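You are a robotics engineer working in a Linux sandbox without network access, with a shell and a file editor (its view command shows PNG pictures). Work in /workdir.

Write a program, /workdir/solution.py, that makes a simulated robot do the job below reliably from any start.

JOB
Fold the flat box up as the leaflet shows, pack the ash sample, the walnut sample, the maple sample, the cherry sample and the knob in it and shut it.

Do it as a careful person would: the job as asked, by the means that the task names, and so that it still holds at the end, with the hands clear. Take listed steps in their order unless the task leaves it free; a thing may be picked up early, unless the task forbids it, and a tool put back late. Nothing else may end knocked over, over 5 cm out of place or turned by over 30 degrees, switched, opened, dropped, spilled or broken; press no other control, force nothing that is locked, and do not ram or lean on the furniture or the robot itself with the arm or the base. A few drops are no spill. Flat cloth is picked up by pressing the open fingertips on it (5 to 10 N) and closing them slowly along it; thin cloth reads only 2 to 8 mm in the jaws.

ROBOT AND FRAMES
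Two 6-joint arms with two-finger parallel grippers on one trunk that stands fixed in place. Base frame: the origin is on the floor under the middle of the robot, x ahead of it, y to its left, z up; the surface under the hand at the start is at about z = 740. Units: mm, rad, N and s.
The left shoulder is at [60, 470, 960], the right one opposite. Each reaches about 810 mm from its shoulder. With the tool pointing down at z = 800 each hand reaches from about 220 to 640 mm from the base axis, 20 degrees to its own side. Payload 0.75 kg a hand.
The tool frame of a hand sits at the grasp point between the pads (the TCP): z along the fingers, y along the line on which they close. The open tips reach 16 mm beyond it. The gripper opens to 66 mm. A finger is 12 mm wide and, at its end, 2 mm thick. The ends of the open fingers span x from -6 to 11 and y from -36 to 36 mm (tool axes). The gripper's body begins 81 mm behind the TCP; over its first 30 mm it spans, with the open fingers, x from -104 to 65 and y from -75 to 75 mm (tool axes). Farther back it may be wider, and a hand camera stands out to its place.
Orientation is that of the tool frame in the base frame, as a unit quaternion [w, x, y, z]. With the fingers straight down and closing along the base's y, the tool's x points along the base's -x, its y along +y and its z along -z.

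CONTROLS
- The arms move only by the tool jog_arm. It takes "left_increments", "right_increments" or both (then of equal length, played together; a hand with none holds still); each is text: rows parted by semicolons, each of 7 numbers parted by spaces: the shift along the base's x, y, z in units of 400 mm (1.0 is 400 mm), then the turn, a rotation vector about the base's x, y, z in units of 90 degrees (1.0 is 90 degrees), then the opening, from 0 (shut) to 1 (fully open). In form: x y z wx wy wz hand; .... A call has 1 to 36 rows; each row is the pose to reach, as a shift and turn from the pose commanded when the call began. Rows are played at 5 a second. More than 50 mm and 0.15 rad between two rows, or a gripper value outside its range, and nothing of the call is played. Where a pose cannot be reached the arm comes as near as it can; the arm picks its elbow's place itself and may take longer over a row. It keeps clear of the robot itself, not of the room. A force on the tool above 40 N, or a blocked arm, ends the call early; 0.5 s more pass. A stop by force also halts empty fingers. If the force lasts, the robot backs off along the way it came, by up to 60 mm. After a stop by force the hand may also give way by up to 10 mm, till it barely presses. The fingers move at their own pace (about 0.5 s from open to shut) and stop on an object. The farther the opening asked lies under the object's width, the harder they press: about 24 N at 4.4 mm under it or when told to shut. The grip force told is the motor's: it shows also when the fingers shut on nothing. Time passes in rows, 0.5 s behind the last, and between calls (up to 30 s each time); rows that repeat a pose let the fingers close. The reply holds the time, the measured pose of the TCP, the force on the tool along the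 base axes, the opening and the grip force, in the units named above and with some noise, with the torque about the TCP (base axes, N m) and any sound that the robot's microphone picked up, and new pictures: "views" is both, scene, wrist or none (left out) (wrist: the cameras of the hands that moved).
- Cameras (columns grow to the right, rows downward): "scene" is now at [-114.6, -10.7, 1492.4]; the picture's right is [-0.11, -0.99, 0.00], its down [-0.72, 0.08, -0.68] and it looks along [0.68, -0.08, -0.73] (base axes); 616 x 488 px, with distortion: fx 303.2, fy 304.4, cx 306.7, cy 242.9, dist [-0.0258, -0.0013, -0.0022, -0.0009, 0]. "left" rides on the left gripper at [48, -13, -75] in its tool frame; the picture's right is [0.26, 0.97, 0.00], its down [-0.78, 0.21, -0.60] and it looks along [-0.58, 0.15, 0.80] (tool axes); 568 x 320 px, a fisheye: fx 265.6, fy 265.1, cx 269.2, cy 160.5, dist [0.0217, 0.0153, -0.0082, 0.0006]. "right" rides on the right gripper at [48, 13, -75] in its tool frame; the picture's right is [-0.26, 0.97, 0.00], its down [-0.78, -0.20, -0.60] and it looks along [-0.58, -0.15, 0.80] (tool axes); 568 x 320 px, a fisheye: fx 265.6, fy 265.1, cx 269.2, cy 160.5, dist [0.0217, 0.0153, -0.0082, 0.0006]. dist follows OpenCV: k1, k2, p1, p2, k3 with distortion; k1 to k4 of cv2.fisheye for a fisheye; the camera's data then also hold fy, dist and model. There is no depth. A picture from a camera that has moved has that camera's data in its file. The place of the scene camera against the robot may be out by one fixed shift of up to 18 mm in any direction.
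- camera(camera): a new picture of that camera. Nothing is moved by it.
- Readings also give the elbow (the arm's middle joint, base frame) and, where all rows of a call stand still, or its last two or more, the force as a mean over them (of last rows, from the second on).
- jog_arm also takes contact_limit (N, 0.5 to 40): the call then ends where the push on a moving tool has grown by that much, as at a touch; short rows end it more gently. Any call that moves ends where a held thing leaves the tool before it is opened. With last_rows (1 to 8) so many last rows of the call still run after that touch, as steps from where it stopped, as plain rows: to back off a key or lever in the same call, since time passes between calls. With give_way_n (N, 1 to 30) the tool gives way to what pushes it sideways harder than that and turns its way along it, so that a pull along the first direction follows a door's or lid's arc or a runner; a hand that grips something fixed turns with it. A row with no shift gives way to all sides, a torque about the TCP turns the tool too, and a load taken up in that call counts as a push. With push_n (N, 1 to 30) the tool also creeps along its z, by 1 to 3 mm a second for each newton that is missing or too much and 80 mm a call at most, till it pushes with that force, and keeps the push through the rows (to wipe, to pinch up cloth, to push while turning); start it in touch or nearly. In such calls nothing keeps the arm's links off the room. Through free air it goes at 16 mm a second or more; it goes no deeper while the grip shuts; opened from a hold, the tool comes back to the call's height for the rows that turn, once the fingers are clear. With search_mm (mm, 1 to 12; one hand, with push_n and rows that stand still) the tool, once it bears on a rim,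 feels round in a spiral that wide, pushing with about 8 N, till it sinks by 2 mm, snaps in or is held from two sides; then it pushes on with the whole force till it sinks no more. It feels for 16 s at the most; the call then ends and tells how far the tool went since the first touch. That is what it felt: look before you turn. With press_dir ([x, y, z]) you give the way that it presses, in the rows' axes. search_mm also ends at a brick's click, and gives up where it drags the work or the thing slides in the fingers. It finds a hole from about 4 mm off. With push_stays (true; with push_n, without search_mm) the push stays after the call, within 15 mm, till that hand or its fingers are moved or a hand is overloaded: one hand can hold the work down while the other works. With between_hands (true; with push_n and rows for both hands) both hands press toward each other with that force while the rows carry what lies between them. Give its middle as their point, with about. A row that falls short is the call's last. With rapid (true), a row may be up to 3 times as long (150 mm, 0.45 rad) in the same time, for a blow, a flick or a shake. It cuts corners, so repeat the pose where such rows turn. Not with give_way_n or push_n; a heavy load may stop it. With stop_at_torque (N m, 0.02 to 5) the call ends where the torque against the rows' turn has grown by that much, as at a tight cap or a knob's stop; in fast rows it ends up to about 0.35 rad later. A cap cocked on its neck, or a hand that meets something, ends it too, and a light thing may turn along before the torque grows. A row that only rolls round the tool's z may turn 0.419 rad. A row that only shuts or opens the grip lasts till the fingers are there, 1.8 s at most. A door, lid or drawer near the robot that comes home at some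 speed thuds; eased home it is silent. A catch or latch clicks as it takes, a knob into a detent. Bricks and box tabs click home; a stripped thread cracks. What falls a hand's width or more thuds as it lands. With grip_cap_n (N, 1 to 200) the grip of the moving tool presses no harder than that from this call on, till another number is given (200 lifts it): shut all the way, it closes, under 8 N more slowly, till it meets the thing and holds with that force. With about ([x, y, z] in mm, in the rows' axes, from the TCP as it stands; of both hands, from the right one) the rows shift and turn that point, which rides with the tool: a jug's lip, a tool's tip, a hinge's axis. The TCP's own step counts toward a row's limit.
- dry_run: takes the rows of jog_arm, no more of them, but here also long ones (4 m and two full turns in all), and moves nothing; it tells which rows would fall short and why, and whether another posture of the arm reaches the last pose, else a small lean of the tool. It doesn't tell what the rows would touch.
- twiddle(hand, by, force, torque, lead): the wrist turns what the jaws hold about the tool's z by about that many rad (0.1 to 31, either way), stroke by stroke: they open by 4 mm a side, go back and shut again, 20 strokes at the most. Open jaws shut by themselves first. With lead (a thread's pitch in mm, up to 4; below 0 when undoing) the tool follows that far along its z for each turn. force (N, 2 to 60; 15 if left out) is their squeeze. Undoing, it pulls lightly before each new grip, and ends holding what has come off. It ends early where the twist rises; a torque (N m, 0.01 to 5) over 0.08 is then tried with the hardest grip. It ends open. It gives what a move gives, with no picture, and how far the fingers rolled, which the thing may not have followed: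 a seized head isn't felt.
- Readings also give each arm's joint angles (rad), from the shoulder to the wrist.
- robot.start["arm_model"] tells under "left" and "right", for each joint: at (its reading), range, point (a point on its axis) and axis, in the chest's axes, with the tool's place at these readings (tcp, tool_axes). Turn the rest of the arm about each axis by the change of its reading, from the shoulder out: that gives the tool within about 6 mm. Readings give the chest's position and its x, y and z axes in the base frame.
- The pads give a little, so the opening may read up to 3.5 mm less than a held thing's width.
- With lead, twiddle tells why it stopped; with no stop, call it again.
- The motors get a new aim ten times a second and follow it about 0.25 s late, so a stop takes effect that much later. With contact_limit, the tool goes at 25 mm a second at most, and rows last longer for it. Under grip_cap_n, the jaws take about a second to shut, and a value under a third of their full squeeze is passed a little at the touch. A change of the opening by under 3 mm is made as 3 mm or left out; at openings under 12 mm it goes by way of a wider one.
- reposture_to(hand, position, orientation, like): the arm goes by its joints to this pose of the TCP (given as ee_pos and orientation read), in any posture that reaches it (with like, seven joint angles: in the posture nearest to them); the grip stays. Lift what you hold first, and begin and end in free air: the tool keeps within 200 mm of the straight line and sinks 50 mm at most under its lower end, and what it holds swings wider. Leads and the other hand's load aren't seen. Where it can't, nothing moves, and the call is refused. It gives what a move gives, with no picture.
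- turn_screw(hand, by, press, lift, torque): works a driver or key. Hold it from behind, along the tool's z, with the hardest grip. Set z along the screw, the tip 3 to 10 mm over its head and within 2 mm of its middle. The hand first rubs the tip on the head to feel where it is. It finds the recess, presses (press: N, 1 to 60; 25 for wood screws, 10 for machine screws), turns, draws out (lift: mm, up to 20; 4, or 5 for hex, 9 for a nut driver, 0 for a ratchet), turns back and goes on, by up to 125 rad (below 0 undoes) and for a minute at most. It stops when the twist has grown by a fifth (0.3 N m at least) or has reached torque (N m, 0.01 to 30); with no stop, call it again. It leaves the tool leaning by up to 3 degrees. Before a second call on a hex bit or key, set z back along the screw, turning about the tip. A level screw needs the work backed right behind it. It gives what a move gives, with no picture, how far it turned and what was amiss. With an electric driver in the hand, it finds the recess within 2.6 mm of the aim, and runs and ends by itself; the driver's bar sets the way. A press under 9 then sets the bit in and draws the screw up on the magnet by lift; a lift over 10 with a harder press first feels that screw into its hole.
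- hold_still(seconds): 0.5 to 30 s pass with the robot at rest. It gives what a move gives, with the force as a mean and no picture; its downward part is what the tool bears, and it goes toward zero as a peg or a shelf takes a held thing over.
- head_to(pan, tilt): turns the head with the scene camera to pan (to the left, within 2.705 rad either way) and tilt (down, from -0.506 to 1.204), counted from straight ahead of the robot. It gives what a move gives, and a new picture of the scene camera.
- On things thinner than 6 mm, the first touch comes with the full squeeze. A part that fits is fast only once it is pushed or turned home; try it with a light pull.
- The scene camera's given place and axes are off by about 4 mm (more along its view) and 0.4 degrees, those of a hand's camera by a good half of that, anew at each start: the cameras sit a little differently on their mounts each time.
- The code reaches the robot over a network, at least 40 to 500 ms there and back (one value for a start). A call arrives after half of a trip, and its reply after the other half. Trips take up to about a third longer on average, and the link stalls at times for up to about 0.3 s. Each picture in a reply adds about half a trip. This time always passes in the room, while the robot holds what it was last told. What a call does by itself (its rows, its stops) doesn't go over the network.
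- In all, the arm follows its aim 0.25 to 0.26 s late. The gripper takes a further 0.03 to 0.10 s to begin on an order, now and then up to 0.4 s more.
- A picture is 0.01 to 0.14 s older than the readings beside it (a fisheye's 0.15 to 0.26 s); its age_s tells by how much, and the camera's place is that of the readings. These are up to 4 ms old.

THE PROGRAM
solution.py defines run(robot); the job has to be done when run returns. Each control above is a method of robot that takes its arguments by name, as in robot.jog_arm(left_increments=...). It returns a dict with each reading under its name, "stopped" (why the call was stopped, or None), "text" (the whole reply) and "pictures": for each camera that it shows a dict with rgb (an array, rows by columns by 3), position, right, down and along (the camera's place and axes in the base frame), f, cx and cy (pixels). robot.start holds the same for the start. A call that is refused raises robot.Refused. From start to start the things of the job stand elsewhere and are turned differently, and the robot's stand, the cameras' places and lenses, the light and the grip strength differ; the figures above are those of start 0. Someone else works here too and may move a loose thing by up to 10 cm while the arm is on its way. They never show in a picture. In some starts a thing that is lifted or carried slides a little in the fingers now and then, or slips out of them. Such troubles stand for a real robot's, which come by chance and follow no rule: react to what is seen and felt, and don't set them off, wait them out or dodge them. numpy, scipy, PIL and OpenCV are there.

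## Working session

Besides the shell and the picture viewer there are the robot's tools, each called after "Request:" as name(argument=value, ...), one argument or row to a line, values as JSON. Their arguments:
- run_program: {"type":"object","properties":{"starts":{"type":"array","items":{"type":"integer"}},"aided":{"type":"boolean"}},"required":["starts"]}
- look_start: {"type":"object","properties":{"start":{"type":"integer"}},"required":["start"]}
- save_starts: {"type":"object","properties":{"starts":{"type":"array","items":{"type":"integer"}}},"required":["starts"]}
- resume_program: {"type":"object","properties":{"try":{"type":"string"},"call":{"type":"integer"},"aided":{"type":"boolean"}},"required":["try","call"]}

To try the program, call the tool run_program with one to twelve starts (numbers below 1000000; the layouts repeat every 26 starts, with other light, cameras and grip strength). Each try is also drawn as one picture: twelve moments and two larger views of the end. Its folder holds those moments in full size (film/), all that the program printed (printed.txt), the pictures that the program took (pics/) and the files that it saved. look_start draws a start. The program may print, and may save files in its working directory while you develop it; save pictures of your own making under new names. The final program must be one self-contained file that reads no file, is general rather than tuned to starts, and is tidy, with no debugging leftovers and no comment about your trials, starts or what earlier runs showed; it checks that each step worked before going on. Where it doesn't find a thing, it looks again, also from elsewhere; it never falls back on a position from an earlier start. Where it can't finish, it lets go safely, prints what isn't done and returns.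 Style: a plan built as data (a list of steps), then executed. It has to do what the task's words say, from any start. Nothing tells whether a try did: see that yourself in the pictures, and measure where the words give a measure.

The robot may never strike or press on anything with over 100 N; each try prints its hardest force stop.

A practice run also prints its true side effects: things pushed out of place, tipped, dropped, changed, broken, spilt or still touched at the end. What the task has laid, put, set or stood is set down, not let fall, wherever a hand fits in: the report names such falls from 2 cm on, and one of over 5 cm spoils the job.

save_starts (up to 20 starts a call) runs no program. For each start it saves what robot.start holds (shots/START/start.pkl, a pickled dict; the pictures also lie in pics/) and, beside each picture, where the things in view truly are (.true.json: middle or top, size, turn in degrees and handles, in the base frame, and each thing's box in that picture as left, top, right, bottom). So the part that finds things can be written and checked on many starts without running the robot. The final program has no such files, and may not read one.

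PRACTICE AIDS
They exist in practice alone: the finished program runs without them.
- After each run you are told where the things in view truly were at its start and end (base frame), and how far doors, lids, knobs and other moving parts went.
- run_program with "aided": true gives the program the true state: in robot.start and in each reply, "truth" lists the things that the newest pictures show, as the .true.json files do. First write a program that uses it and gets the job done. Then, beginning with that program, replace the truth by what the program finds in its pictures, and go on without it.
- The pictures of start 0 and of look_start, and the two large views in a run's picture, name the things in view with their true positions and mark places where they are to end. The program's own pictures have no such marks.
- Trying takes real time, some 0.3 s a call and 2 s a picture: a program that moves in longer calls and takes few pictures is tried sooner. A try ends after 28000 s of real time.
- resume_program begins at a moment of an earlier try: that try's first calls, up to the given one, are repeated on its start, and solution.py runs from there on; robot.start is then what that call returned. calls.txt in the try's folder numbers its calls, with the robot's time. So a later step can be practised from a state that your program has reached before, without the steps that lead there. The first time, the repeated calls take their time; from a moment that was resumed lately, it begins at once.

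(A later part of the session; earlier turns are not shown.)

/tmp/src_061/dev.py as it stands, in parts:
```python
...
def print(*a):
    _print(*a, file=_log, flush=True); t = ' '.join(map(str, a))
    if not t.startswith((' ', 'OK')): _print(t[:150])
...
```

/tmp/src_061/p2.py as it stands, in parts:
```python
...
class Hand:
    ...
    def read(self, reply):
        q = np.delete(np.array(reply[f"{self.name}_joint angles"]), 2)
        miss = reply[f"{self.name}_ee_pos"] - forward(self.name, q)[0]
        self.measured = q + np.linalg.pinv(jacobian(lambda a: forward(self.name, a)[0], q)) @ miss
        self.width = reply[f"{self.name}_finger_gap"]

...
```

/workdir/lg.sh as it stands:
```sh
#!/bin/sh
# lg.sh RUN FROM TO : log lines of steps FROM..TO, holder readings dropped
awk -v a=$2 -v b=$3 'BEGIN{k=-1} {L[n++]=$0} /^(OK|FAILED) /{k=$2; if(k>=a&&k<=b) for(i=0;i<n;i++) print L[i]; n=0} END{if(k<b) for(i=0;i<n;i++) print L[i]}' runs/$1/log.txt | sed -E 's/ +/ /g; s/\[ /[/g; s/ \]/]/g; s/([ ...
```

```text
truly, at the end (base frame, mm): flat box middle [420.0, 130.0, 741.0], turned -179.0 degrees; flat box inside top [420.0, 129.0, 743.0], turned -179.0 degrees; flat box wall top middle [419.0, 219.0, 793.0], turned to 88.4 degrees (shut 90.0, open 0.0); flat box inner wall middle [419.0, 215.0, 768.0], turned to 90.8 degrees (shut 90.0, open 0.0); flat box lid flap middle [419.0, 211.0, 771.0], turned to 87.0 degrees (shut 90.0, open 0.0); flat box right lid wing middle [333.0, 126.0, 772.0], turned to 89.0 degrees (shut 90.0, open 0.0); flat box right side middle [328.0, 129.0, 767.0], turned to 89.7 degrees (shut 90.0, open 0.0); flat box lid middle [420.0, 123.0, 792.0], turned to 92.6 degrees (shut 90.0, open 0.0); flat box left side middle [512.0, 131.0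, 767.0], turned to 89.7 degrees (shut 90.0, open 0.0); flat box right back ear middle [358.0, 41.0, 767.0], turned to 89.4 degrees (shut 90.0, open 0.0); flat box back wall middle [421.0, 38.0, 767.0], turned to 87.5 degrees (shut 90.0, open 0.0)
truly, parts that move: flat box right side turns from 90 (shut) to 0 (open) degrees: 0 at the start, 0 to 158.5 on the way, 89.7 at the end; flat box right front ear turns from 90 (shut) to 0 (open) degrees: -0 at the start, -70 to 156.4 on the way, 89.6 at the end; flat box front wall turns from 90 (shut) to 0 (open) degrees: -0 at the start, -0 to 90.6 on the way, 89.4 at the end; flat box inner wall turns from 90 (shut) to 0 (open) degrees: -0 at the start, -0 to 109.6 on the way, 90.8 at the end; flat box wall top turns from 90 (shut) to 0 (open) degrees: -0 at the start, -0 to 97 on the way, 88.4 at the end; flat box right back ear turns from 90 (shut) to 0 (open) degrees: 0 at the start, -70 to 171.8 on the way, 89.4 at the end; flat box back wall turns from 90 (shut) to 0 (open) degrees: -0 at the start, -0.2 to 90.5 on the way, 87.5 at the end; flat box left side turns from 90 (shut) to 0 (open) degrees: 0 at the start, 0 to 159 on the way, 89.7 at the end

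start 57: the program ran to its end; ended at 1437 s after 730 calls; force stops 0; side effects: none; picture: runs/061_start57/film.png
truly, at the start (base frame, mm): flat box middle [391.0, -219.0, 741.0], turned 151.0 degrees; ash sample middle [309.0, 2.0, 749.0], turned -69.0 degrees; flat box inside top [391.0, -221.0, 743.0], turned 151.0 degrees; walnut sample middle [409.0, 50.0, 749.0], turned -97.0 degrees; maple sample middle [551.0, -8.0, 749.0], turned -126.0 degrees; cherry sample middle [414.0, 144.0, 749.0], turned -70.0 degrees; knob middle [558.0, 159.0, 754.0], turned -91.0 degrees; flat box right side middle [289.0, -162.0, 741.0], turned to 0.0 degrees (shut 90.0, open 0.0); flat box right front ear middle [347.0, -59.0, 741.0], turned to -0.0 degrees (shut 90.0, open 0.0); flat box right back ear middle [232.0, -263.0, 741.0], turned to 0.0 degrees (shut 90.0, open 0.0); flat box front wall middle [449.0, -117.0, 741.0], turned to -0.0 degrees (shut 90.0, open 0.0); flat box back wall middle [334.0, -321.0, 741.0], turned to -0.0 degrees (shut 90.0, open 0.0); flat box wall top middle [463.0, -92.0, 741.0], turned to -0.0 degrees (shut 90.0, open 0.0); flat box inner wall middle [477.0, -67.0, 741.0], turned to -0.0 degrees (shut 90.0, open 0.0); flat box left side middle [494.0, -277.0, 741.0], turned to 0.0 degrees (shut 90.0, open 0.0); flat box left front ear middle [551.0, -174.0, 741.0], turned to -0.0 degrees (shut 90.0, open 0.0)
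truly, at the end (base frame, mm): flat box middle [415.0, 120.0, 741.0], turned 179.0 degrees; flat box inside top [415.0, 118.0, 743.0], turned 179.0 degrees; flat box wall top middle [416.0, 209.0, 793.0], turned to 87.5 degrees (shut 90.0, open 0.0); flat box front wall middle [416.0, 212.0, 767.0], turned to 89.4 degrees (shut 90.0, open 0.0); flat box lid flap middle [416.0, 200.0, 774.0], turned to 87.9 degrees (shut 90.0, open 0.0); flat box inner wall middle [416.0, 205.0, 768.0], turned to 91.7 degrees (shut 90.0, open 0.0); flat box right lid wing middle [330.0, 117.0, 774.0], turned to 94.7 degrees (shut 90.0, open 0.0); flat box right side middle [323.0, 121.0, 767.0], turned to 89.7 degrees (shut 90.0, open 0.0); flat box lid middle [415.0, 113.0, 794.0], turned to 91.6 degrees (shut 90.0, open 0.0); flat box left side middle [507.0, 119.0, 767.0], turned to 89.9 degrees (shut 90.0, open 0.0); flat box right back ear middle [351.0, 32.0, 767.0], turned to 89.4 degrees (shut 90.0, open 0.0); flat box back wall middle [414.0, 27.0, 767.0], turned to 87.5 degrees (shut 90.0, open 0.0); leaflet middle [766.0, -332.0, 873.0], turned -108.0 degrees
truly, parts that move: flat box right side turns from 90 (shut) to 0 (open) degrees: 0 at the start, 0 to 157.7 on the way, 89.7 at the end; flat box right front ear turns from 90 (shut) to 0 (open) degrees: -0 at the start, -66.5 to 158 on the way, 89.6 at the end; flat box right back ear turns from 90 (shut) to 0 (open) degrees: 0 at the start, -66.5 to 172 on the way, 89.4 at the end; flat box front wall turns from 90 (shut) to 0 (open) degrees: -0 at the start, -0 to 90.5 on the way, 89.4 at the end; flat box back wall turns from 90 (shut) to 0 (open) degrees: -0 at the start, -0.4 to 90.5 on the way, 87.5 at the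 end; flat box wall top turns from 90 (shut) to 0 (open) degrees: -0 at the start, -0 to 97.5 on the way, 87.5 at the end; flat box inner wall turns from 90 (shut) to 0 (open) degrees: -0 at the start, -0 to 109.5 on the way, 91.7 at the end; flat box left side turns from 90 (shut) to 0 (open) degrees: 0 at the start, 0 to 160.4 on the way, 89.9 at the end

start 60: the program ran to its end; ended at 1385 s after 676 calls; force stops 0; side effects: none; picture: runs/061_start60/film.png
truly, at the start (base frame, mm): flat box middle [376.0, -233.0, 741.0], turned -166.0 degrees; ash sample middle [301.0, 11.0, 749.0], turned -78.0 degrees; flat box inside top [376.0, -235.0, 743.0], turned -166.0 degrees; walnut sample middle [440.0, 32.0, 749.0], turned -87.0 degrees; maple sample middle [582.0, 37.0, 749.0], turned -114.0 degrees; cherry sample middle [416.0, 185.0, 749.0], turned -131.0 degrees; knob middle [579.0, 131.0, 754.0], turned -78.0 degrees; flat box back wall middle [403.0, -347.0, 741.0], turned to -0.0 degrees (shut 90.0, open 0.0); flat box left side middle [490.0, -206.0, 741.0], turned to 0.0 degrees (shut 90.0, open 0.0); flat box right side middle [262.0, -261.0, 741.0], turned to 0.0 degrees (shut 90.0, open 0.0); flat box left back ear middle [517.0, -319.0, 741.0], turned to 0.0 degrees (shut 90.0, open 0.0); flat box right back ear middle [289.0, -375.0, 741.0], turned to 0.0 degrees (shut 90.0, open 0.0); flat box front wall middle [348.0, -119.0, 741.0], turned to -0.0 degrees (shut 90.0, open 0.0); flat box wall top middle [341.0, -91.0, 741.0], turned to -0.0 degrees (shut 90.0, open 0.0); flat box left front ear middle [462.0, -92.0, 741.0], turned to -0.0 degrees (shut 90.0, open 0.0); flat box inner wall middle [335.0, -64.0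, 741.0], turned to -0.0 degrees (shut 90.0, open 0.0)
truly, at the end (base frame, mm): flat box middle [418.0, 132.0, 741.0], turned -180.0 degrees; flat box inside top [418.0, 130.0, 743.0], turned -180.0 degrees; flat box wall top middle [417.0, 221.0, 793.0], turned to 89.2 degrees (shut 90.0, open 0.0); flat box front wall middle [417.0, 224.0, 767.0], turned to 89.4 degrees (shut 90.0, open 0.0); flat box inner wall middle [417.0, 217.0, 767.0], turned to 90.0 degrees (shut 90.0, open 0.0); flat box lid flap middle [417.0, 212.0, 770.0], turned to 86.8 degrees (shut 90.0, open 0.0); flat box right side middle [326.0, 132.0, 767.0], turned to 89.3 degrees (shut 90.0, open 0.0); flat box right lid wing middle [332.0, 128.0, 772.0], turned to 93.7 degrees (shut 90.0, open 0.0); flat box lid middle [418.0, 125.0, 792.0], turned to 92.9 degrees (shut 90.0, open 0.0); flat box left side middle [509.0, 133.0, 767.0], turned to 89.8 degrees (shut 90.0, open 0.0); flat box right back ear middle [355.0, 43.0, 767.0], turned to 89.5 degrees (shut 90.0, open 0.0); flat box back wall middle [418.0, 39.0, 767.0], turned to 87.6 degrees (shut 90.0, open 0.0)
truly, parts that move: flat box back wall turns from 90 (shut) to 0 (open) degrees: -0 at the start, -0.1 to 90.5 on the way, 87.6 at the end; flat box left side turns from 90 (shut) to 0 (open) degrees: 0 at the start, 0 to 160.1 on the way, 89.8 at the end; flat box right side turns from 90 (shut) to 0 (open) degrees: 0 at the start, 0 to 158.5 on the way, 89.3 at the end; flat box left back ear turns from 90 (shut) to 0 (open) degrees: 0 at the start, -75.2 to 172 on the way, 91.2 at the end; flat box right back ear turns from 90 (shut) to 0 (open) degrees: 0 at the start, -69.9 to 170.3 on the way, 89.5 at the end; flat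 box front wall turns from 90 (shut) to 0 (open) degrees: -0 at the start, -0 to 90.5 on the way, 89.4 at the end; flat box wall top turns from 90 (shut) to 0 (open) degrees: -0 at the start, -0 to 97 on the way, 89.2 at the end; flat box left front ear turns from 90 (shut) to 0 (open) degrees: -0 at the start, -75.3 to 161.2 on the way, 89.6 at the end

start 64: the program ran to its end; ended at 1458 s after 682 calls; force stops 0; side effects: none; picture: runs/061_start64/film.png
truly, at the start (base frame, mm): flat box middle [429.0, -241.0, 741.0], turned -172.0 degrees; ash sample middle [332.0, 71.0, 749.0], turned -96.0 degrees; flat box inside top [430.0, -243.0, 743.0], turned -172.0 degrees; walnut sample middle [492.0, 65.0, 749.0], turned -83.0 degrees; maple sample middle [575.0, -30.0, 749.0], turned -90.0 degrees; cherry sample middle [443.0, 161.0, 749.0], turned -76.0 degrees; knob middle [601.0, 134.0, 754.0], turned -80.0 degrees; flat box right side middle [313.0, -258.0, 741.0], turned to 0.0 degrees (shut 90.0, open 0.0); flat box right front ear middle [297.0, -141.0, 741.0], turned to -0.0 degrees (shut 90.0, open 0.0); flat box front wall middle [413.0, -125.0, 741.0], turned to -0.0 degrees (shut 90.0, open 0.0); flat box wall top middle [409.0, -96.0, 741.0], turned to -0.0 degrees (shut 90.0, open 0.0); flat box inner wall middle [405.0, -68.0, 741.0], turned to -0.0 degrees (shut 90.0, open 0.0); flat box right back ear middle [330.0, -373.0, 741.0], turned to 0.0 degrees (shut 90.0, open 0.0); flat box back wall middle [446.0, -357.0, 741.0], turned to -0.0 degrees (shut 90.0, open 0.0); flat box left side middle [545.0, -225.0, 741.0], turned to 0.0 degrees (shut 90.0, open 0.0); flat box left front ear middle [529.0, -108.0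, 741.0], turned to -0.0 degrees (shut 90.0, open 0.0)
truly, at the end (base frame, mm): flat box middle [414.0, 122.0, 741.0], turned 180.0 degrees; flat box wall top middle [415.0, 210.0, 793.0], turned to 87.9 degrees (shut 90.0, open 0.0); flat box front wall middle [415.0, 214.0, 767.0], turned to 89.4 degrees (shut 90.0, open 0.0); flat box inner wall middle [415.0, 207.0, 768.0], turned to 91.3 degrees (shut 90.0, open 0.0); flat box lid flap middle [414.0, 202.0, 768.0], turned to 86.9 degrees (shut 90.0, open 0.0); flat box right side middle [322.0, 122.0, 767.0], turned to 89.4 degrees (shut 90.0, open 0.0); flat box right lid wing middle [327.0, 119.0, 771.0], turned to 90.7 degrees (shut 90.0, open 0.0); flat box lid middle [414.0, 115.0, 791.0], turned to 93.0 degrees (shut 90.0, open 0.0); flat box left side middle [506.0, 121.0, 767.0], turned to 89.4 degrees (shut 90.0, open 0.0); flat box right back ear middle [350.0, 34.0, 767.0], turned to 90.1 degrees (shut 90.0, open 0.0); flat box back wall middle [414.0, 29.0, 767.0], turned to 88.0 degrees (shut 90.0, open 0.0)
truly, parts that move: flat box right side turns from 90 (shut) to 0 (open) degrees: 0 at the start, 0 to 159.4 on the way, 89.4 at the end; flat box right front ear turns from 90 (shut) to 0 (open) degrees: -0 at the start, -72.7 to 157 on the way, 89.6 at the end; flat box front wall turns from 90 (shut) to 0 (open) degrees: -0 at the start, -0 to 90.5 on the way, 89.4 at the end; flat box wall top turns from 90 (shut) to 0 (open) degrees: -0 at the start, -0 to 97.7 on the way, 87.9 at the end; flat box inner wall turns from 90 (shut) to 0 (open) degrees: -0 at the start, -0 to 109.5 on the way, 91.3 at the end; flat box right back ear turns from 90 (shut) to 0 (open) degrees: 0 at the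 start, -72.7 to 172 on the way, 90.1 at the end; flat box back wall turns from 90 (shut) to 0 (open) degrees: -0 at the start, -0 to 90.5 on the way, 88 at the end; flat box left side turns from 90 (shut) to 0 (open) degrees: 0 at the start, 0 to 160.1 on the way, 89.4 at the end

start 66: the program ran to its end; ended at 1449 s after 768 calls; force stops 0; side effects: none; picture: runs/061_start66/film.png
truly, at the start (base frame, mm): flat box middle [443.0, -174.0, 741.0], turned 142.0 degrees; ash sample middle [380.0, 96.0, 749.0], turned -89.0 degrees; flat box inside top [442.0, -175.0, 743.0], turned 142.0 degrees; walnut sample middle [485.0, 74.0, 749.0], turned -91.0 degrees; maple sample middle [638.0, 95.0, 749.0], turned -98.0 degrees; cherry sample middle [457.0, 169.0, 749.0], turned -83.0 degrees; knob middle [580.0, 175.0, 754.0], turned -56.0 degrees; flat box right side middle [351.0, -102.0, 741.0], turned to 0.0 degrees (shut 90.0, open 0.0); flat box right back ear middle [279.0, -194.0, 741.0], turned to 0.0 degrees (shut 90.0, open 0.0); flat box back wall middle [371.0, -266.0, 741.0], turned to -0.0 degrees (shut 90.0, open 0.0); flat box right front ear middle [423.0, -9.0, 741.0], turned to -0.0 degrees (shut 90.0, open 0.0); flat box front wall middle [515.0, -82.0, 741.0], turned to -0.0 degrees (shut 90.0, open 0.0); flat box wall top middle [533.0, -59.0, 741.0], turned to -0.0 degrees (shut 90.0, open 0.0); flat box left side middle [535.0, -246.0, 741.0], turned to 0.0 degrees (shut 90.0, open 0.0); flat box inner wall middle [551.0, -37.0, 741.0], turned to -0.0 degrees (shut 90.0, open 0.0); flat box left back ear middle [463.0, -338.0, 741.0], turned to 0.0 degrees (shut 90.0, open 0.0)
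truly, at the end (base frame, mm): flat box middle [420.0, 135.0, 741.0], turned 179.0 degrees; flat box lid flap middle [421.0, 213.0, 814.0], turned to 88.9 degrees (shut 90.0, open 0.0); flat box wall top middle [421.0, 223.0, 793.0], turned to 87.7 degrees (shut 90.0, open 0.0); flat box front wall middle [421.0, 227.0, 767.0], turned to 89.4 degrees (shut 90.0, open 0.0); flat box inner wall middle [421.0, 219.0, 768.0], turned to 91.5 degrees (shut 90.0, open 0.0); flat box right lid wing middle [334.0, 133.0, 795.0], turned to 91.2 degrees (shut 90.0, open 0.0); flat box right side middle [329.0, 136.0, 767.0], turned to 89.9 degrees (shut 90.0, open 0.0); flat box lid middle [420.0, 124.0, 814.0], turned to 79.6 degrees (shut 90.0, open 0.0); flat box back wall middle [419.0, 41.0, 767.0], turned to 86.2 degrees (shut 90.0, open 0.0)
truly, parts that move: flat box right side turns from 90 (shut) to 0 (open) degrees: 0 at the start, 0 to 159.6 on the way, 89.9 at the end; flat box right back ear turns from 90 (shut) to 0 (open) degrees: 0 at the start, -73.3 to 172 on the way, 90.4 at the end; flat box back wall turns from 90 (shut) to 0 (open) degrees: -0 at the start, -0.3 to 90.5 on the way, 86.2 at the end; flat box right front ear turns from 90 (shut) to 0 (open) degrees: -0 at the start, -73.3 to 157 on the way, 89.6 at the end; flat box front wall turns from 90 (shut) to 0 (open) degrees: -0 at the start, -0 to 90.6 on the way, 89.4 at the end; flat box wall top turns from 90 (shut) to 0 (open) degrees: -0 at the start, -0 to 97 on the way, 87.7 at the end; flat box left side turns from 90 (shut) to 0 (open) degrees: 0 at the start, 0 to 160.3 on the way, 89.9 at the end; flat box inner wall turns from 90 (shut) to 0 (open) degrees: -0 at the start, -0 to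 109.5 on the way, 91.5 at the end
shut the lid: the flap does not go in
shut the lid: the box is not to be seen
shut the lid: the box is not to be seen
shut the lid: the box is not to be seen
FAILED 22 shut the lid call 768 t 1449.1 cpu 5 bw=86 lid=80 flap=89

start 71: the program ran to its end; ended at 1450 s after 739 calls; force stops 0; side effects: none; picture: runs/061_start71/film.png
truly, at the start (base frame, mm): flat box middle [498.0, -255.0, 741.0], turned -156.0 degrees; ash sample middle [307.0, -45.0, 749.0], turned -91.0 degrees; flat box inside top [498.0, -256.0, 743.0], turned -156.0 degrees; walnut sample middle [453.0, 14.0, 749.0], turned -62.0 degrees; maple sample middle [571.0, 34.0, 749.0], turned -51.0 degrees; cherry sample middle [319.0, 51.0, 749.0], turned -97.0 degrees; knob middle [577.0, 155.0, 754.0], turned -91.0 degrees; flat box right front ear middle [343.0, -195.0, 741.0], turned to -0.0 degrees (shut 90.0, open 0.0); flat box inner wall middle [426.0, -95.0, 741.0], turned to -0.0 degrees (shut 90.0, open 0.0); flat box wall top middle [438.0, -121.0, 741.0], turned to -0.0 degrees (shut 90.0, open 0.0); flat box front wall middle [450.0, -148.0, 741.0], turned to -0.0 degrees (shut 90.0, open 0.0); flat box right side middle [391.0, -302.0, 741.0], turned to 0.0 degrees (shut 90.0, open 0.0); flat box left front ear middle [557.0, -100.0, 741.0], turned to -0.0 degrees (shut 90.0, open 0.0); flat box right back ear middle [438.0, -409.0, 741.0], turned to 0.0 degrees (shut 90.0, open 0.0); flat box left side middle [605.0, -207.0, 741.0], turned to 0.0 degrees (shut 90.0, open 0.0); flat box back wall middle [545.0, -362.0, 741.0], turned to -0.0 degrees (shut 90.0, open 0.0)
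truly, at the end (base frame, mm): flat box middle [428.0, 121.0, 741.0], turned 180.0 degrees; flat box wall top middle [429.0, 209.0, 793.0], turned to 87.8 degrees (shut 90.0, open 0.0); flat box front wall middle [429.0, 212.0, 767.0], turned to 89.4 degrees (shut 90.0, open 0.0); flat box lid flap middle [429.0, 201.0, 776.0], turned to 88.3 degrees (shut 90.0, open 0.0); flat box inner wall middle [429.0, 205.0, 768.0], turned to 91.4 degrees (shut 90.0, open 0.0); flat box right lid wing middle [343.0, 117.0, 775.0], turned to 93.4 degrees (shut 90.0, open 0.0); flat box right side middle [337.0, 121.0, 767.0], turned to 89.9 degrees (shut 90.0, open 0.0); flat box lid middle [428.0, 113.0, 795.0], turned to 91.2 degrees (shut 90.0, open 0.0); flat box left side middle [520.0, 120.0, 767.0], turned to 89.9 degrees (shut 90.0, open 0.0); flat box back wall middle [428.0, 28.0, 767.0], turned to 87.4 degrees (shut 90.0, open 0.0)
truly, parts that move: flat box right front ear turns from 90 (shut) to 0 (open) degrees: -0 at the start, -64.4 to 158.6 on the way, 89.6 at the end; flat box inner wall turns from 90 (shut) to 0 (open) degrees: -0 at the start, -0 to 109.6 on the way, 91.4 at the end; flat box wall top turns from 90 (shut) to 0 (open) degrees: -0 at the start, -0 to 97.3 on the way, 87.8 at the end; flat box front wall turns from 90 (shut) to 0 (open) degrees: -0 at the start, -0 to 90.5 on the way, 89.4 at the end; flat box right side turns from 90 (shut) to 0 (open) degrees: 0 at the start, 0 to 156.9 on the way, 89.9 at the end; flat box left front ear turns from 90 (shut) to 0 (open) degrees: -0 at the start, -75.8 to 161.1 on the way, 89.6 at the end; flat box right back ear turns from 90 (shut) to 0 (open) degrees: 0 at the start, -64.4 to 171.9 on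 the way, 90.6 at the end; flat box left side turns from 90 (shut) to 0 (open) degrees: 0 at the start, 0 to 160.3 on the way, 89.9 at the end
```

```bash
cd /workdir
W=190 ./lg.sh 061_start66 22 22 | head -70; grep -E "^OK 1[1-6]" runs/061_start66/log.txt
```

```text
 708 l[-88.5 203.9 161.7] d[1.1 -4 5.5] g66 
 710 l[5.9 92.4 118.3] d[5.9 10.4 -5.7] g60 
 look712 l [417.2 127.2 -0.5] err[-1.9 2.8 0.2] fit[271 147]/[1 3] 
 713 l[3.5 87.6 70.3] d[3.5 5.6 -0.7] g60 
 714 l[0.4 85.1 61.4] d[0.4 3.1 -1.6] g60 
 715 l[-0.2 83.7 55.2] d[-0.2 1.7 -3.8] g60 
 716 r[-1.7 -382.1 113.8] d[-1.7 -1.5 -4.1] g50 
 719 r[-0.6 -342.1 65.1] d[-0.6 -1.5 -2.8] g50 
 720 r[3 -64.8 198.8] d[3 -2.1 -7.1] g50 lid=13 
 721 r[5.6 -61.5 137.5] d[5.6 -4.4 -6.1] g50 bw=90 lid=23 
 722 r[1.6 -35.8 129.4] d[1.6 -3.5 -4.4] g50 lid=39 
 723 r[-3.3 -10.5 116.7] d[-3.3 1 -1.5] g50 lid=56 
 724 l[6.5 129.8 174] d[6.5 -5.2 4] g60 
 725 r[-3.9 1.2 103.9] d[-3.9 1.9 -1] g50 lid=64 [416.7 124.1 0]
 726 l[2.3 69.1 147.9] d[2.3 2 -0.7] g66 
 729 l[-2.6 73.2 103.8] d[-2.6 6.1 0.1] g66 lid=68 
 730 r[-1.4 -114.5 37.4] d[-1.4 -4.5 -2.6] g50 
 731 r[0.4 -98.7 35.8] d[0.4 -1.1 -1.1] g50 
 732 l[5.7 64.8 95.1] d[5.7 14.8 -1] g34 r[-2.8 -94.4 37] d[-2.8 3.2 0.1] g50 lid=70 flap=96 
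 733 l[7.2 67.9 76.8] d[7.2 12 11.5] g34 r[0.6 -97.3 35.2] d[0.6 0.3 -1.7] g50 bw=87 iw=92 lid=79 flap=92 
shut the lid: the flap does not go in
 734 l[10.8 103.4 169.5] d[6.2 7.7 1.2] g48 flap=89 
 735 r[-1.4 -134.7 115.5] d[-1.2 0.6 -2.1] g64 
 736 l[-86.6 206.6 162] d[0.4 0 5.8] g66 
 737 r[-95.2 -448.9 166.1] d[-5.3 7.5 3.8] g64 
 740 l[-87 204.9 157.4] d[0 -1.7 1.2] g66 
 741 r[-88.9 -456.8 163.6] d[1 -0.3 1.3] g64 
 look742 [414.7 174.1 -46.1] err[-3.9 46.7 -46.1] fit[27]/[143] bw 51/86 lid 51/80 flap 55/89
shut the lid: the box is not to be seen
 743 l[-172.9 47.2 257.9] d[-0.8 0.3 0.8] g66 
 744 r[301.4 -410.2 265.2] d[-0.8 -0.8 1.7] g64 
 745 l[-174.1 53.2 156.2] d[0.4 2.4 -0] g66 
 746 r[301.1 -409.3 162.4] d[-1.5 0.3 0.1] g64 
 749 l[-174.6 51.9 156.7] d[-0.1 1 0.5] g66 
 750 r[301.5 -408 163.8] d[-1.1 1.6 1.5] g64 
 look751 [429.5 139.8 -91] err[10.9 12.5 -91] fit[128]/[47] bw 52/86 lid 47/80 flap 55/89
shut the lid: the box is not to be seen
 752 l[-190 -103.4 258.7] d[1.3 -0.6 2.1] g66 
 753 r[468.1 -93.2 264.4] d[1.2 -0.6 0.6] g64 
 754 l[-193.4 -102.4 156.6] d[0 0.1 0.4] g66 
 755 r[470.6 -91.5 162.8] d[1.1 0.4 0.5] g64 
 758 l[-193.3 -100.2 158.3] d[0.1 2.4 2.1] g66 
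 759 r[470.3 -90.2 162.7] d[0.7 1.7 0.4] g64 
 look760 [427.1 140.1 -90.9] err[8.5 12.8 -90.9] fit[125]/[46] fw 95/89 bw 55/86 lid 44/80 flap 55/89
shut the lid: the box is not to be seen
 761 l[-189.9 -100.4 258.8] d[0.5 -2.1 0.7] g66 
 762 r[469.1 -91.4 264.8] d[-0.7 -1.3 2.1] g64 
 763 l[-193.4 -100.9 155.7] d[-0.1 -1.2 -0.5] g66 
 764 r[467.4 -91.3 163.6] d[-2.3 -0.9 1.3] g64 
 767 l[-194.2 -99.4 157.8] d[-0.8 0.4 1.6] g66 
 768 r[467.6 -89.9 163.9] d[-2.1 0.5 1.6] g64 
FAILED 22 shut the lid call 768 t 1449.1 cpu 5 bw=86 lid=80 flap=89
OK 11 lock the tabs call 456 t 849.9 cpu 1 wt=88 iw=91
OK 12 fold the far wing call 504 t 930.7 cpu 3 fw=88
OK 13 fold the near wing call 545 t 1004.1 cpu 3 nw=91
OK 14 fold the flap call 590 t 1077.8 cpu 4 flap=58
OK 15 lift the lid call 608 t 1120.4 cpu 2 bw=15
OK 16 raise the back wall call 615 t 1143.1 cpu 1 lid=13
```

View /workdir/runs/061_start66/film.png

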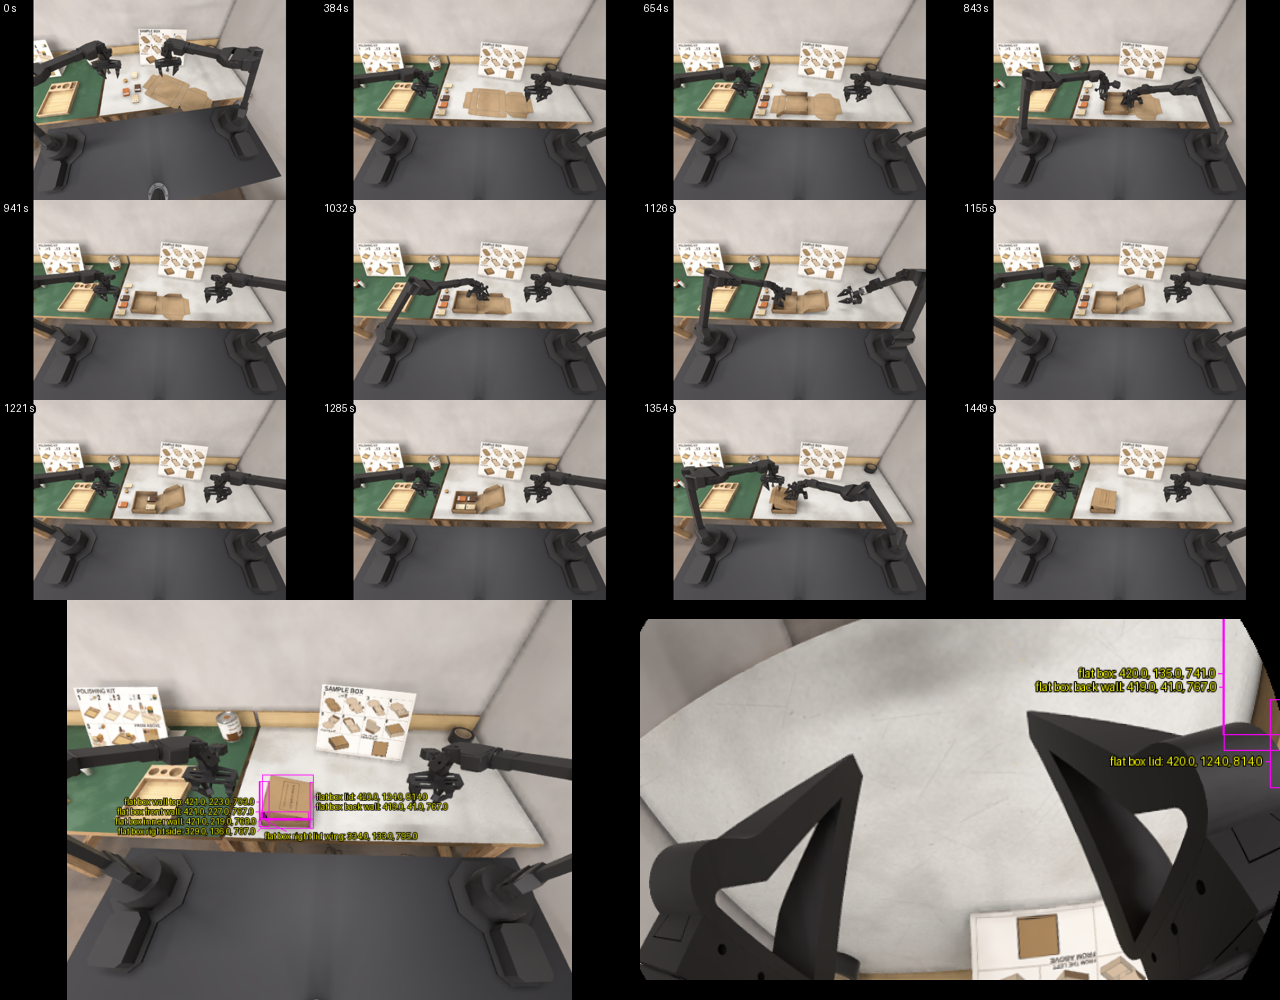

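```bash
cd /workdir && for r in 061_start33 061_start39 061_start43 061_start50 061_start51 061_start52 061_start55 061_start57 061_start60 061_start64 061_start71 060_start35 060_start36 060_start37 060_start41 060_start42 060_start46 060_start47 060_start48 060_start49; do echo "== $r $(W=190 ./lg.sh $r 22 22 | grep -B3 -m1 'g3[0-9] r' | head -1 | cut -c5-)"; W=190 ./lg.sh $r 22 22 | grep -A1 -m1 'g3[0-9] r' | sed -E 's/ r\[[^]]*\] d\[[^]]*\] g[0-9]+//' ; done
```

```text
== 061_start33  l[-1.3 65.9 101.8] d[-1.3 -1.2 -1.8] g66 lid=70 
 676 l[4.7 59.8 95.9] d[4.7 9.8 -0.2] g34 lid=71 flap=113 
 677 l[4.8 63.8 64.6] d[4.8 8 -0.8] g34 nbe=89 bw=87 lid=85 flap=109 
== 061_start39  l[-0.4 66.5 103.1] d[-0.4 -0.6 -0.6] g66 lid=69 
 702 l[1.9 57.5 94.1] d[1.9 7.6 -2] g34 lid=70 flap=118 [410.1 131.6 0.1]
 703 l[2.3 61 63.4] d[2.3 5.2 -1.9] g34 bw=87 lid=85 flap=116 
== 061_start43  l[0.7 65.9 103.8] d[0.7 -1.2 0.1] g66 lid=68 
 667 l[3.8 58.2 95] d[3.8 8.2 -1.1] g34 lid=70 flap=114 
 668 l[5 62.5 63.7] d[5 6.7 -1.7] g35 bw=87 lid=85 flap=110 
== 061_start50  l[-2 64.5 104] d[-2 -2.6 0.3] g66 lid=67 
 670 l[3.6 60.6 92.3] d[3.6 10.6 -3.8] g34 lid=72 flap=108 
 671 l[4.5 63.7 63.9] d[4.5 7.9 -1.5] g33 nbe=89 bw=87 lid=85 flap=102 
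== 061_start51  l[-0.6 66.7 103.3] d[-0.6 -0.4 -0.3] g66 lid=68 
 664 l[3.3 55.7 96.1] d[3.3 5.7 -0] g34 flap=119 [407.2 133.7 -2]
 665 l[3.2 59.7 64.8] d[3.2 3.8 -0.6] g34 bw=87 lid=84 
== 061_start52  l[-0.8 66.2 103.6] d[-0.8 -0.9 -0] g66 lid=68 
 710 l[1.8 56.8 94.9] d[1.8 6.9 -1.2] g34 lid=70 flap=113 
 711 l[2.1 61.3 64.8] d[2.1 5.4 -0.6] g34 nbe=89 bw=87 lid=84 
== 061_start55  l[-1.4 66 103.6] d[-1.4 -1.1 -0] g66 lid=68 
 643 l[3.3 57.7 94.3] d[3.3 7.7 -1.8] g34 lid=71 flap=112 
 644 l[2.9 62.9 64.4] d[2.9 7.1 -1] g34 bw=87 lid=85 flap=107 
== 061_start57  l[-1.2 65.6 103.6] d[-1.2 -1.5 -0.1] g66 lid=67 
 722 l[3.1 56.4 94.2] d[3.1 6.4 -1.9] g35 lid=69 flap=115 [416.3 122.7 -0.8]
 723 l[3 62.9 63.7] d[3 7 -1.7] g35 bw=89 lid=82 flap=111 
== 061_start60  l[-1.1 64.8 103.6] d[-1.1 -2.3 -0] g66 lid=68 
 668 l[2.6 58.5 92.4] d[2.6 8.6 -3.7] g34 lid=72 flap=113 [419.1 133.5 -0.6]
 669 l[2.4 62.9 62.5] d[2.4 7 -2.9] g34 bw=87 nbe=89 lid=86 flap=106 
== 061_start64  l[-0.5 67.3 102.6] d[-0.5 0.2 -1.1] g66 lid=69 
 674 l[1.9 57.5 94.3] d[1.9 7.5 -1.8] g34 lid=71 flap=114 
 675 l[2.7 61 63.8] d[2.7 5.2 -1.5] g34 nbe=89 bw=87 lid=85 flap=111 
== 061_start71  l[-2.5 64.1 102.9] d[-2.5 -2.9 -0.7] g66 lid=67 
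 731 l[4.6 58.7 93.9] d[4.6 8.8 -2.2] g36 lid=71 flap=108 
 732 l[4.6 63.3 65] d[4.6 7.5 -0.4] g36 bw=87 lid=84 flap=102 
== 060_start35  l[-1.1 66 103.9] d[-1.1 -1 0.2] g66 lid=68 
 653 l[2.8 56.5 93.7] d[2.8 6.6 -2.4] g34 lid=71 flap=120 [422.5 133.9 1.3]
 654 l[2.8 60.2 64.3] d[2.8 4.4 -1] g34 lid=84 flap=118 
== 060_start36  l[-1.1 69.5 104.3] d[-1.1 2.5 0.6] g66 lid=69 
 663 l[4.4 63 94.8] d[4.4 13.1 -1.3] g35 lid=72 flap=102 [413.2 131.8 -0.1]
 664 l[4.6 69.8 65.6] d[4.6 14 0.2] g35 bw=88 lid=85 flap=92 
== 060_start37  l[0.1 67.6 103.3] d[0.1 0.5 -0.4] g66 lid=69 
 751 l[2.3 56.8 94.9] d[2.3 6.8 -1.2] g34 lid=71 flap=112 
 752 l[3.5 60.7 63.2] d[3.5 4.9 -2.2] g34 bw=87 nbe=89 lid=85 flap=110 
== 060_start41  l[-1 65.3 102.7] d[-1 -1.8 -0.9] g66 lid=69 
 674 l[5.5 59.8 93.8] d[5.5 9.9 -2.3] g34 lid=71 flap=111 
 675 l[6.1 63.8 64.3] d[6.1 8 -1.1] g34 bw=87 lid=85 flap=106 
== 060_start42  l[-2.2 67.5 102.3] d[-2.2 0.5 -1.4] g66 lid=69 
 662 l[4.7 57.6 96.3] d[4.7 7.7 0.2] g33 bw=89 lid=70 flap=112 
 663 l[4.3 62.6 64.7] d[4.3 6.8 -0.7] g34 bw=87 lid=84 flap=108 
== 060_start46  l[-0.7 66.7 101.5] d[-0.7 -0.4 -2.1] g66 lid=69 
 775 l[1.9 57.2 94.3] d[1.9 7.3 -1.8] g34 flap=115 [422.8 127.9 0.7]
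 776 l[2.5 59.5 64] d[2.5 3.7 -1.4] g35 bw=87 lid=84 
== 060_start47  l[-0.1 67 101.6] d[-0.1 -0.1 -2] g66 lid=69 
 652 l[2.5 56.9 95.3] d[2.5 7 -0.8] g36 flap=116 
 653 l[3 61.4 63.9] d[3 5.6 -1.4] g36 bw=87 lid=85 flap=111 
== 060_start48  l[-3.1 65.7 100.7] d[-3.1 -1.3 -2.9] g66 lid=70 
 637 l[6.1 57.5 95.4] d[6.1 7.6 -0.7] g35 bw=89 lid=72 flap=117 
 638 l[5.7 61.1 66.5] d[5.7 5.3 1.2] g35 bw=87 nbe=89 lid=84 flap=115 
== 060_start49  l[0.9 65.9 103.8] d[0.9 -1.2 0.1] g66 lid=68 
 685 l[1.8 57.5 94.9] d[1.8 7.6 -1.2] g34 lid=71 flap=113 [416.4 131.2 -0.1]
 686 l[1.7 62.1 64.5] d[1.7 6.2 -0.8] g34 bw=87 lid=85 flap=110 
```

```bash
cd /workdir && grep -hE "sight|put[0-9]" runs/061_start*/log.txt | cut -c1-170 | head -30; W=170 ./lg.sh 061_start52 4 4 | sed -E 's/ l\[[^]]*\] d\[[^]]*\] g4[01]//' | sed -n 18,50p
```

```text
   put95 walnut sample w47.1 err[ 4.1 -2.5  0.   0.   0. ]
   sight117 maple sample [578.4 -14.8  -2.8] before[-4.9  2.5  2.   0.   0. ] after[ 3.5 -0.3 -0.8  0.   0. ] fit[57]/[0]
   put570 ash sample w46.8 err[ 6.2 -3.   0.2  0.   0. ]
   put80 ash sample w46.7 err[-1.6 -3.7  0.   0.   0. ]
   put131 maple sample w46.8 err[-5.   0.7  0.   0.   0. ]
   sight605 knob [539.4 305.9 -18.9] before[-2.  -0.3  0.   3.   0. ] after[-3.6  0.6  0.   3.   0. ] fit[27]/[0]
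   put67 cherry sample w46.9 err[-3.6 -2.1  1.   0.   0. ]
   put84 ash sample w46.9 err[-3.6 -1.1  1.   0.   0. ]
   put101 walnut sample w46.9 err[-3.6 -0.1  1.   0.   0. ]
   sight612 ash sample [396.7 306.  -90.3] before[-3.6 -1.1  1.   0.   0. ] after[-4.  -0.1  0.7  0.   0. ] fit[78]/[0]
   sight630 walnut sample [469.1 304.9 -90.3] before[-3.6 -0.1  1.   0.   0. ] after[-3.6 -0.2  0.7  0.   0. ] fit[76]/[1]
   sight648 maple sample [611.4 304.  -89.9] before[-2.6  2.9  0.   0.   0. ] after[-4.3  1.9  0.1  0.   0. ] fit[77]/[1]
   put679 cherry sample w46.9 err[-3.6  1.3  0.3  0.   0. ]
   sight684 knob [537.9 304.9 -18.9] before[-2.6  1.9  0.   3.   0. ] after[-5.7  1.8  0.   3.   0. ] fit[27]/[1]
   put697 knob w32.2 err[-4.2 -2.1  0.   3.   0. ]
   sight49 cherry sample [417.3 184.7 -40.9] before[ 6.3  0.  -4.   0.   0. ] after[ 3.7 -1.3  0.1  0.   0. ] fit[78]/[0]
   put61 cherry sample w46.8 err[ 5.3 -3.   0.   0.   0. ]
   put78 ash sample w46.8 err[ 4.3 -1.   0.   0.   0. ]
   put95 walnut sample w46.8 err[ 4.3 -2.   0.   0.   0. ]
   put112 knob w30.8 err[ 5.3 -2.   0.   3.   0. ]
   put143 maple sample w46.8 err[ 4.3 -3.   0.   0.   0. ]
   sight558 ash sample [396.8 303.9 -90.4] before[ 4.3 -1.   0.   0.   0. ] after[ 4.1 -2.  -0.4  0.   0. ] fit[78]/[0]
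   put571 ash sample w46.8 err[ 4.2 -0.8 -0.3  0.   0. ]
   sight576 walnut sample [468.5 304.6 -90.6] before[ 4.3 -2.   0.   0.   0. ] after[ 3.8 -2.3 -0.6  0.   0. ] fit[77]/[0]
   put589 walnut sample w46.8 err[ 4.6 -1.6 -0.3  0.   0. ]
   sight594 maple sample [613.1 304.7 -90. ] before[ 4.3 -3.   0.   0.   0. ] after[ 4.5 -3.3  0.   0.   0. ] fit[74]/[0]
   put607 maple sample w46.8 err[ 5.3 -2.7 -0.4  0.   0. ]
   sight612 cherry sample [324.  307.3 -90.1] before[ 5.3 -3.   0.   0.   0. ] after[ 4.3 -0.7 -0.1  0.   0. ] fit[78]/[0]
   put625 cherry sample w46.8 err[ 5.  -1.4 -0.4  0.   0. ]
   sight630 knob [539.8 304.4 -18.9] before[ 5.3 -2.   0.   3.   0. ] after[ 4.1 -2.5  0.   3.   0. ] fit[25]/[1]
 260 r[108.4 10 11.9] d[-0 5.3 1.6] g66 fs=9 
 261 r[107.5 10.1 16.8] d[-0.1 5.4 1.2] g66 fs=14 
 262 l[-34.3 21.5 4.7] d[0.9 1.7 -2] g42 r[105 9.2 23.7] d[-0.3 4.6 0.5] g66 fs=22 
 263 l[-34.3 21.5 4.7] d[0.9 1.7 -2] g42 r[100.9 8.9 32] d[-0.9 4.3 1.7] g66 fs=32 
 264 r[127.9 9.1 12.6] d[3.6 4.4 6.2] g66 fs=11 
 lift264 squeeze 7.5 rest 11 hinge [91.3 5 1.8] ns=88 fs=11
 265 r[105.3 15.7 11.4] d[-3.2 11.1 6.1] g66 fs=20 
 266 l[-34.4 21.4 4.6] d[0.7 1.6 -2.1] g42 r[101.5 15.9 20.5] d[-3.7 11.2 4.6] g66 fs=31 
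 267 l[-34.5 21.4 4.6] d[0.7 1.6 -2.1] g42 r[96.2 15.5 28.5] d[-4.8 10.9 4.8] g66 fs=41 
 268 l[-34.5 21.4 4.6] d[0.7 1.6 -2.1] g42 r[89.6 15.6 35.2] d[-5.9 10.9 4.5] g66 fs=52 
 269 r[82.2 15.2 39.8] d[-6.7 10.7 2.9] g66 fs=62 
 270 r[82 9.9 42.3] d[-1.6 5.5 0.3] g63 ns=88 fs=65 
 271 r[81.8 7 51.3] d[3.2 2.6 4.8] g50 fs=34 
 272 r[68.8 11.9 50.6] d[-4.6 7.5 2.3] g38 
 273 r[65.9 9.4 49.3] d[-1.1 4.9 2.3] g29 
 274 r[55.9 9.1 45.3] d[-0.8 4.5 2.1] g29 
 275 r[48.5 8.7 39.3] d[0.7 4.2 2.5] g29 
 276 r[40.3 8.8 31.1] d[-0.6 4.3 2.7] g29 
 277 r[37.9 8.5 24.6] d[-0.2 4 1.4] g29 
 278 r[30.6 7.2 19.2] d[-7.5 2.6 -4.1] g29 
 bent278 166 torque 138 F[-1.6 0 -4.1] fs=34
 279 r[85.2 5.9 103.8] d[1.8 1.4 1.5] g61 
 look282 lr [377.5 -72.9 -4.4] err[-0.4 -0.6 0.2] fit[197 53 42]/[4 0 26] fs 35/34 ffe -30/0 fbe -1/0
fold the far side: the far side stands at 35 degrees
 283 r[90.8 -10.3 202.9] d[2.6 1.2 2.6] g65 
 284 l[-32.2 54.2 94] d[3.1 4.9 -2] g53 [372.6 -71.2 -4.1]
 285 l[-76.2 403.8 160.3] d[-0.7 2.8 2.2] g66 
 286 r[-20.5 -260 167.4] d[6.3 3.4 8.5] g65 
 289 l[-73.6 403 159] d[1.9 2 0.9] g66 
 290 r[-26.1 -263.8 159.6] d[0.7 -0.5 0.7] g65 
 look291 [374.4 -70.9 -4.1] err[-1 -0.7 0.1] fit[218]/[7] ffe -29/0
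 292 
 look294 l [374.7 -70.9 -4.1] err[-0.7 -0.5 0.2] fit[170 78]/[2 6] ffe -29/0
```

```bash
cd /workdir && cat > st1.py <<'E'
import re,glob,numpy as np,sys,collections
np.set_printoptions(precision=1,suppress=True,linewidth=200)
D=collections.defaultdict(list)
for f in sorted(sum([glob.glob(f'runs/{r}_start*/log.txt') for r in sys.argv[1:]],[])):
    L=open(f).read().splitlines(); pend=[]
    for i,l in enumerate(L):
        if l.startswith('   lift'):
            g=lambda s:[np.array(x.split(),float) for x in re.findall(r' d\[([^\]]*)\]',s)]
            a=g(L[i-1]); b=[g(x) for x in L[i+1:i+5]]
            pend.append((a,b,float(l.split()[2]),float(l.split()[4])))
        if l.startswith(('OK','FAILED')):
            k=int(l.split()[1]); j=0 if k==8 else -1
            for a,b,sq,rest in pend:
                if a and all(b): D[k].append([*a[j],b[0][j][2],b[3][j][2],sq,rest])
            pend=[]
for k,v in D.items():
    v=np.array(v); print(k,len(v),'mean',v.mean(0),'min',v.min(0),'max',v.max(0),'retries',(v[:,5]!=7.5).sum())
E
python3 st1.py 060 061; grep -hvE "^( |OK)" runs/06[01]_start*/log.txt | cut -c1-110 | sort | uniq -c
```

```text
2 22 mean [ 2.7 -0.5  0.4 -0.7 -3.5  8.  15.4] min [-0.8 -4.9 -2.4 -2.9 -7.   7.5 11. ] max [ 4.9  4.   5.3  2.   2.6  9.  20. ] retries 8
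4 22 mean [ 3.5 -0.5  2.2  2.6  1.   8.  14.2] min [ 0.  -2.9 -0.8 -0.2 -0.9  7.5 11. ] max [ 7.8  4.4  6.2  7.8  4.5  9.  18. ] retries 8
8 22 mean [-0.2 -3.3  0.8  0.4 -0.2  7.5 15.4] min [ -7.1 -26.4  -1.   -1.4  -2.7   7.5  11. ] max [ 4.3  0.8  4.3  3.4  2.8  8.  19. ] retries 1
12 21 mean [ 2.2 -1.9 -0.   1.1  0.6  7.6 15. ] min [-2.1 -5.4 -2.7 -1.  -1.5  7.5 12. ] max [ 7.3  3.5  4.4  3.9  3.1  9.  17. ] retries 2
13 21 mean [ 3.9  0.9  1.4 -0.1 -2.6  7.6 15.5] min [-0.2 -3.2 -0.2 -1.7 -5.4  7.5 11. ] max [ 7.8  4.9  3.8  2.3  5.   9.  23. ] retries 1
14 21 mean [ 1.3  0.5  0.7 -0.4 -3.4  7.5 14.7] min [-2.1 -3.7 -2.  -1.9 -7.1  7.5 11. ] max [ 5.   4.3  3.1  3.3  1.6  7.5 26. ] retries 0
      1 FAILED 1 clear a place to fold call 233 t 559.4 cpu 27 
      1 FAILED 1 clear a place to fold call 254 t 482.2 cpu 30 
      1 FAILED 11 lock the tabs call 494 t 976.1 cpu 4 fs=87 fw=48 wt=62 iw=11 nfe=93
      1 FAILED 22 shut the lid call 768 t 1449.1 cpu 5 bw=86 lid=80 flap=89
      2 clear a place to fold: stopped in row 15 (right hand): the force on the tool passed its limit at 40 N (the rea
      1 clear a place to fold: stopped in row 15 (right hand): the force on the tool passed its limit at 50 N (the rea
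      1 clear a place to fold: stopped in row 15 (right hand): the force on the tool passed its limit at 53 N (the rea
      1 clear a place to fold: stopped in row 3 (right hand): the force on the tool passed its limit at 48 N (the read
      1 clear a place to fold: stopped in row 3 (right hand): the force on the tool passed its limit at 56 N (the read
      1 clear a place to fold: stopped in row 4 (right hand): the force on the tool passed its limit at 48 N (the read
      1 clear a place to fold: stopped in row 5 (right hand): the force on the tool passed its limit at 51 N (the read
      1 clear a place to fold: stopped in row 6 (right hand): the force on the tool passed its limit at 47 N (the read
      1 clear a place to fold: the fingers do not get past the knob
      9 clear a place to fold: the fingers do not get past the maple sample
      4 clear a place to fold: the maple sample lies otherwise than it seemed
      1 clear a place to fold: the right hand does not bear on the walnut sample
      1 fold the far side: the far side stands at 35 degrees
      1 fold the far side: the right hand did not get where it was sent
      1 fold the far wing: the right hand did not get where it was sent
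      1 lock the tabs: stopped in row 2 (left hand): the force on the tool passed its limit at 52 N (the readings are 
      1 lock the tabs: stopped in row 2 (left hand): the force on the tool passed its limit at 58 N (the readings are 
      1 lock the tabs: stopped in row 2 (left hand): the force on the tool passed its limit at 59 N (the readings are 
      1 lock the tabs: stopped in row 3 (left hand): the force on the tool passed its limit at 49 N (the readings are 
      1 roll the inner wall over the ears: stopped in row 11 (left hand): the force on the tool passed its limit at 40
      3 shut the lid: the box is not to be seen
      1 shut the lid: the flap does not go in
```

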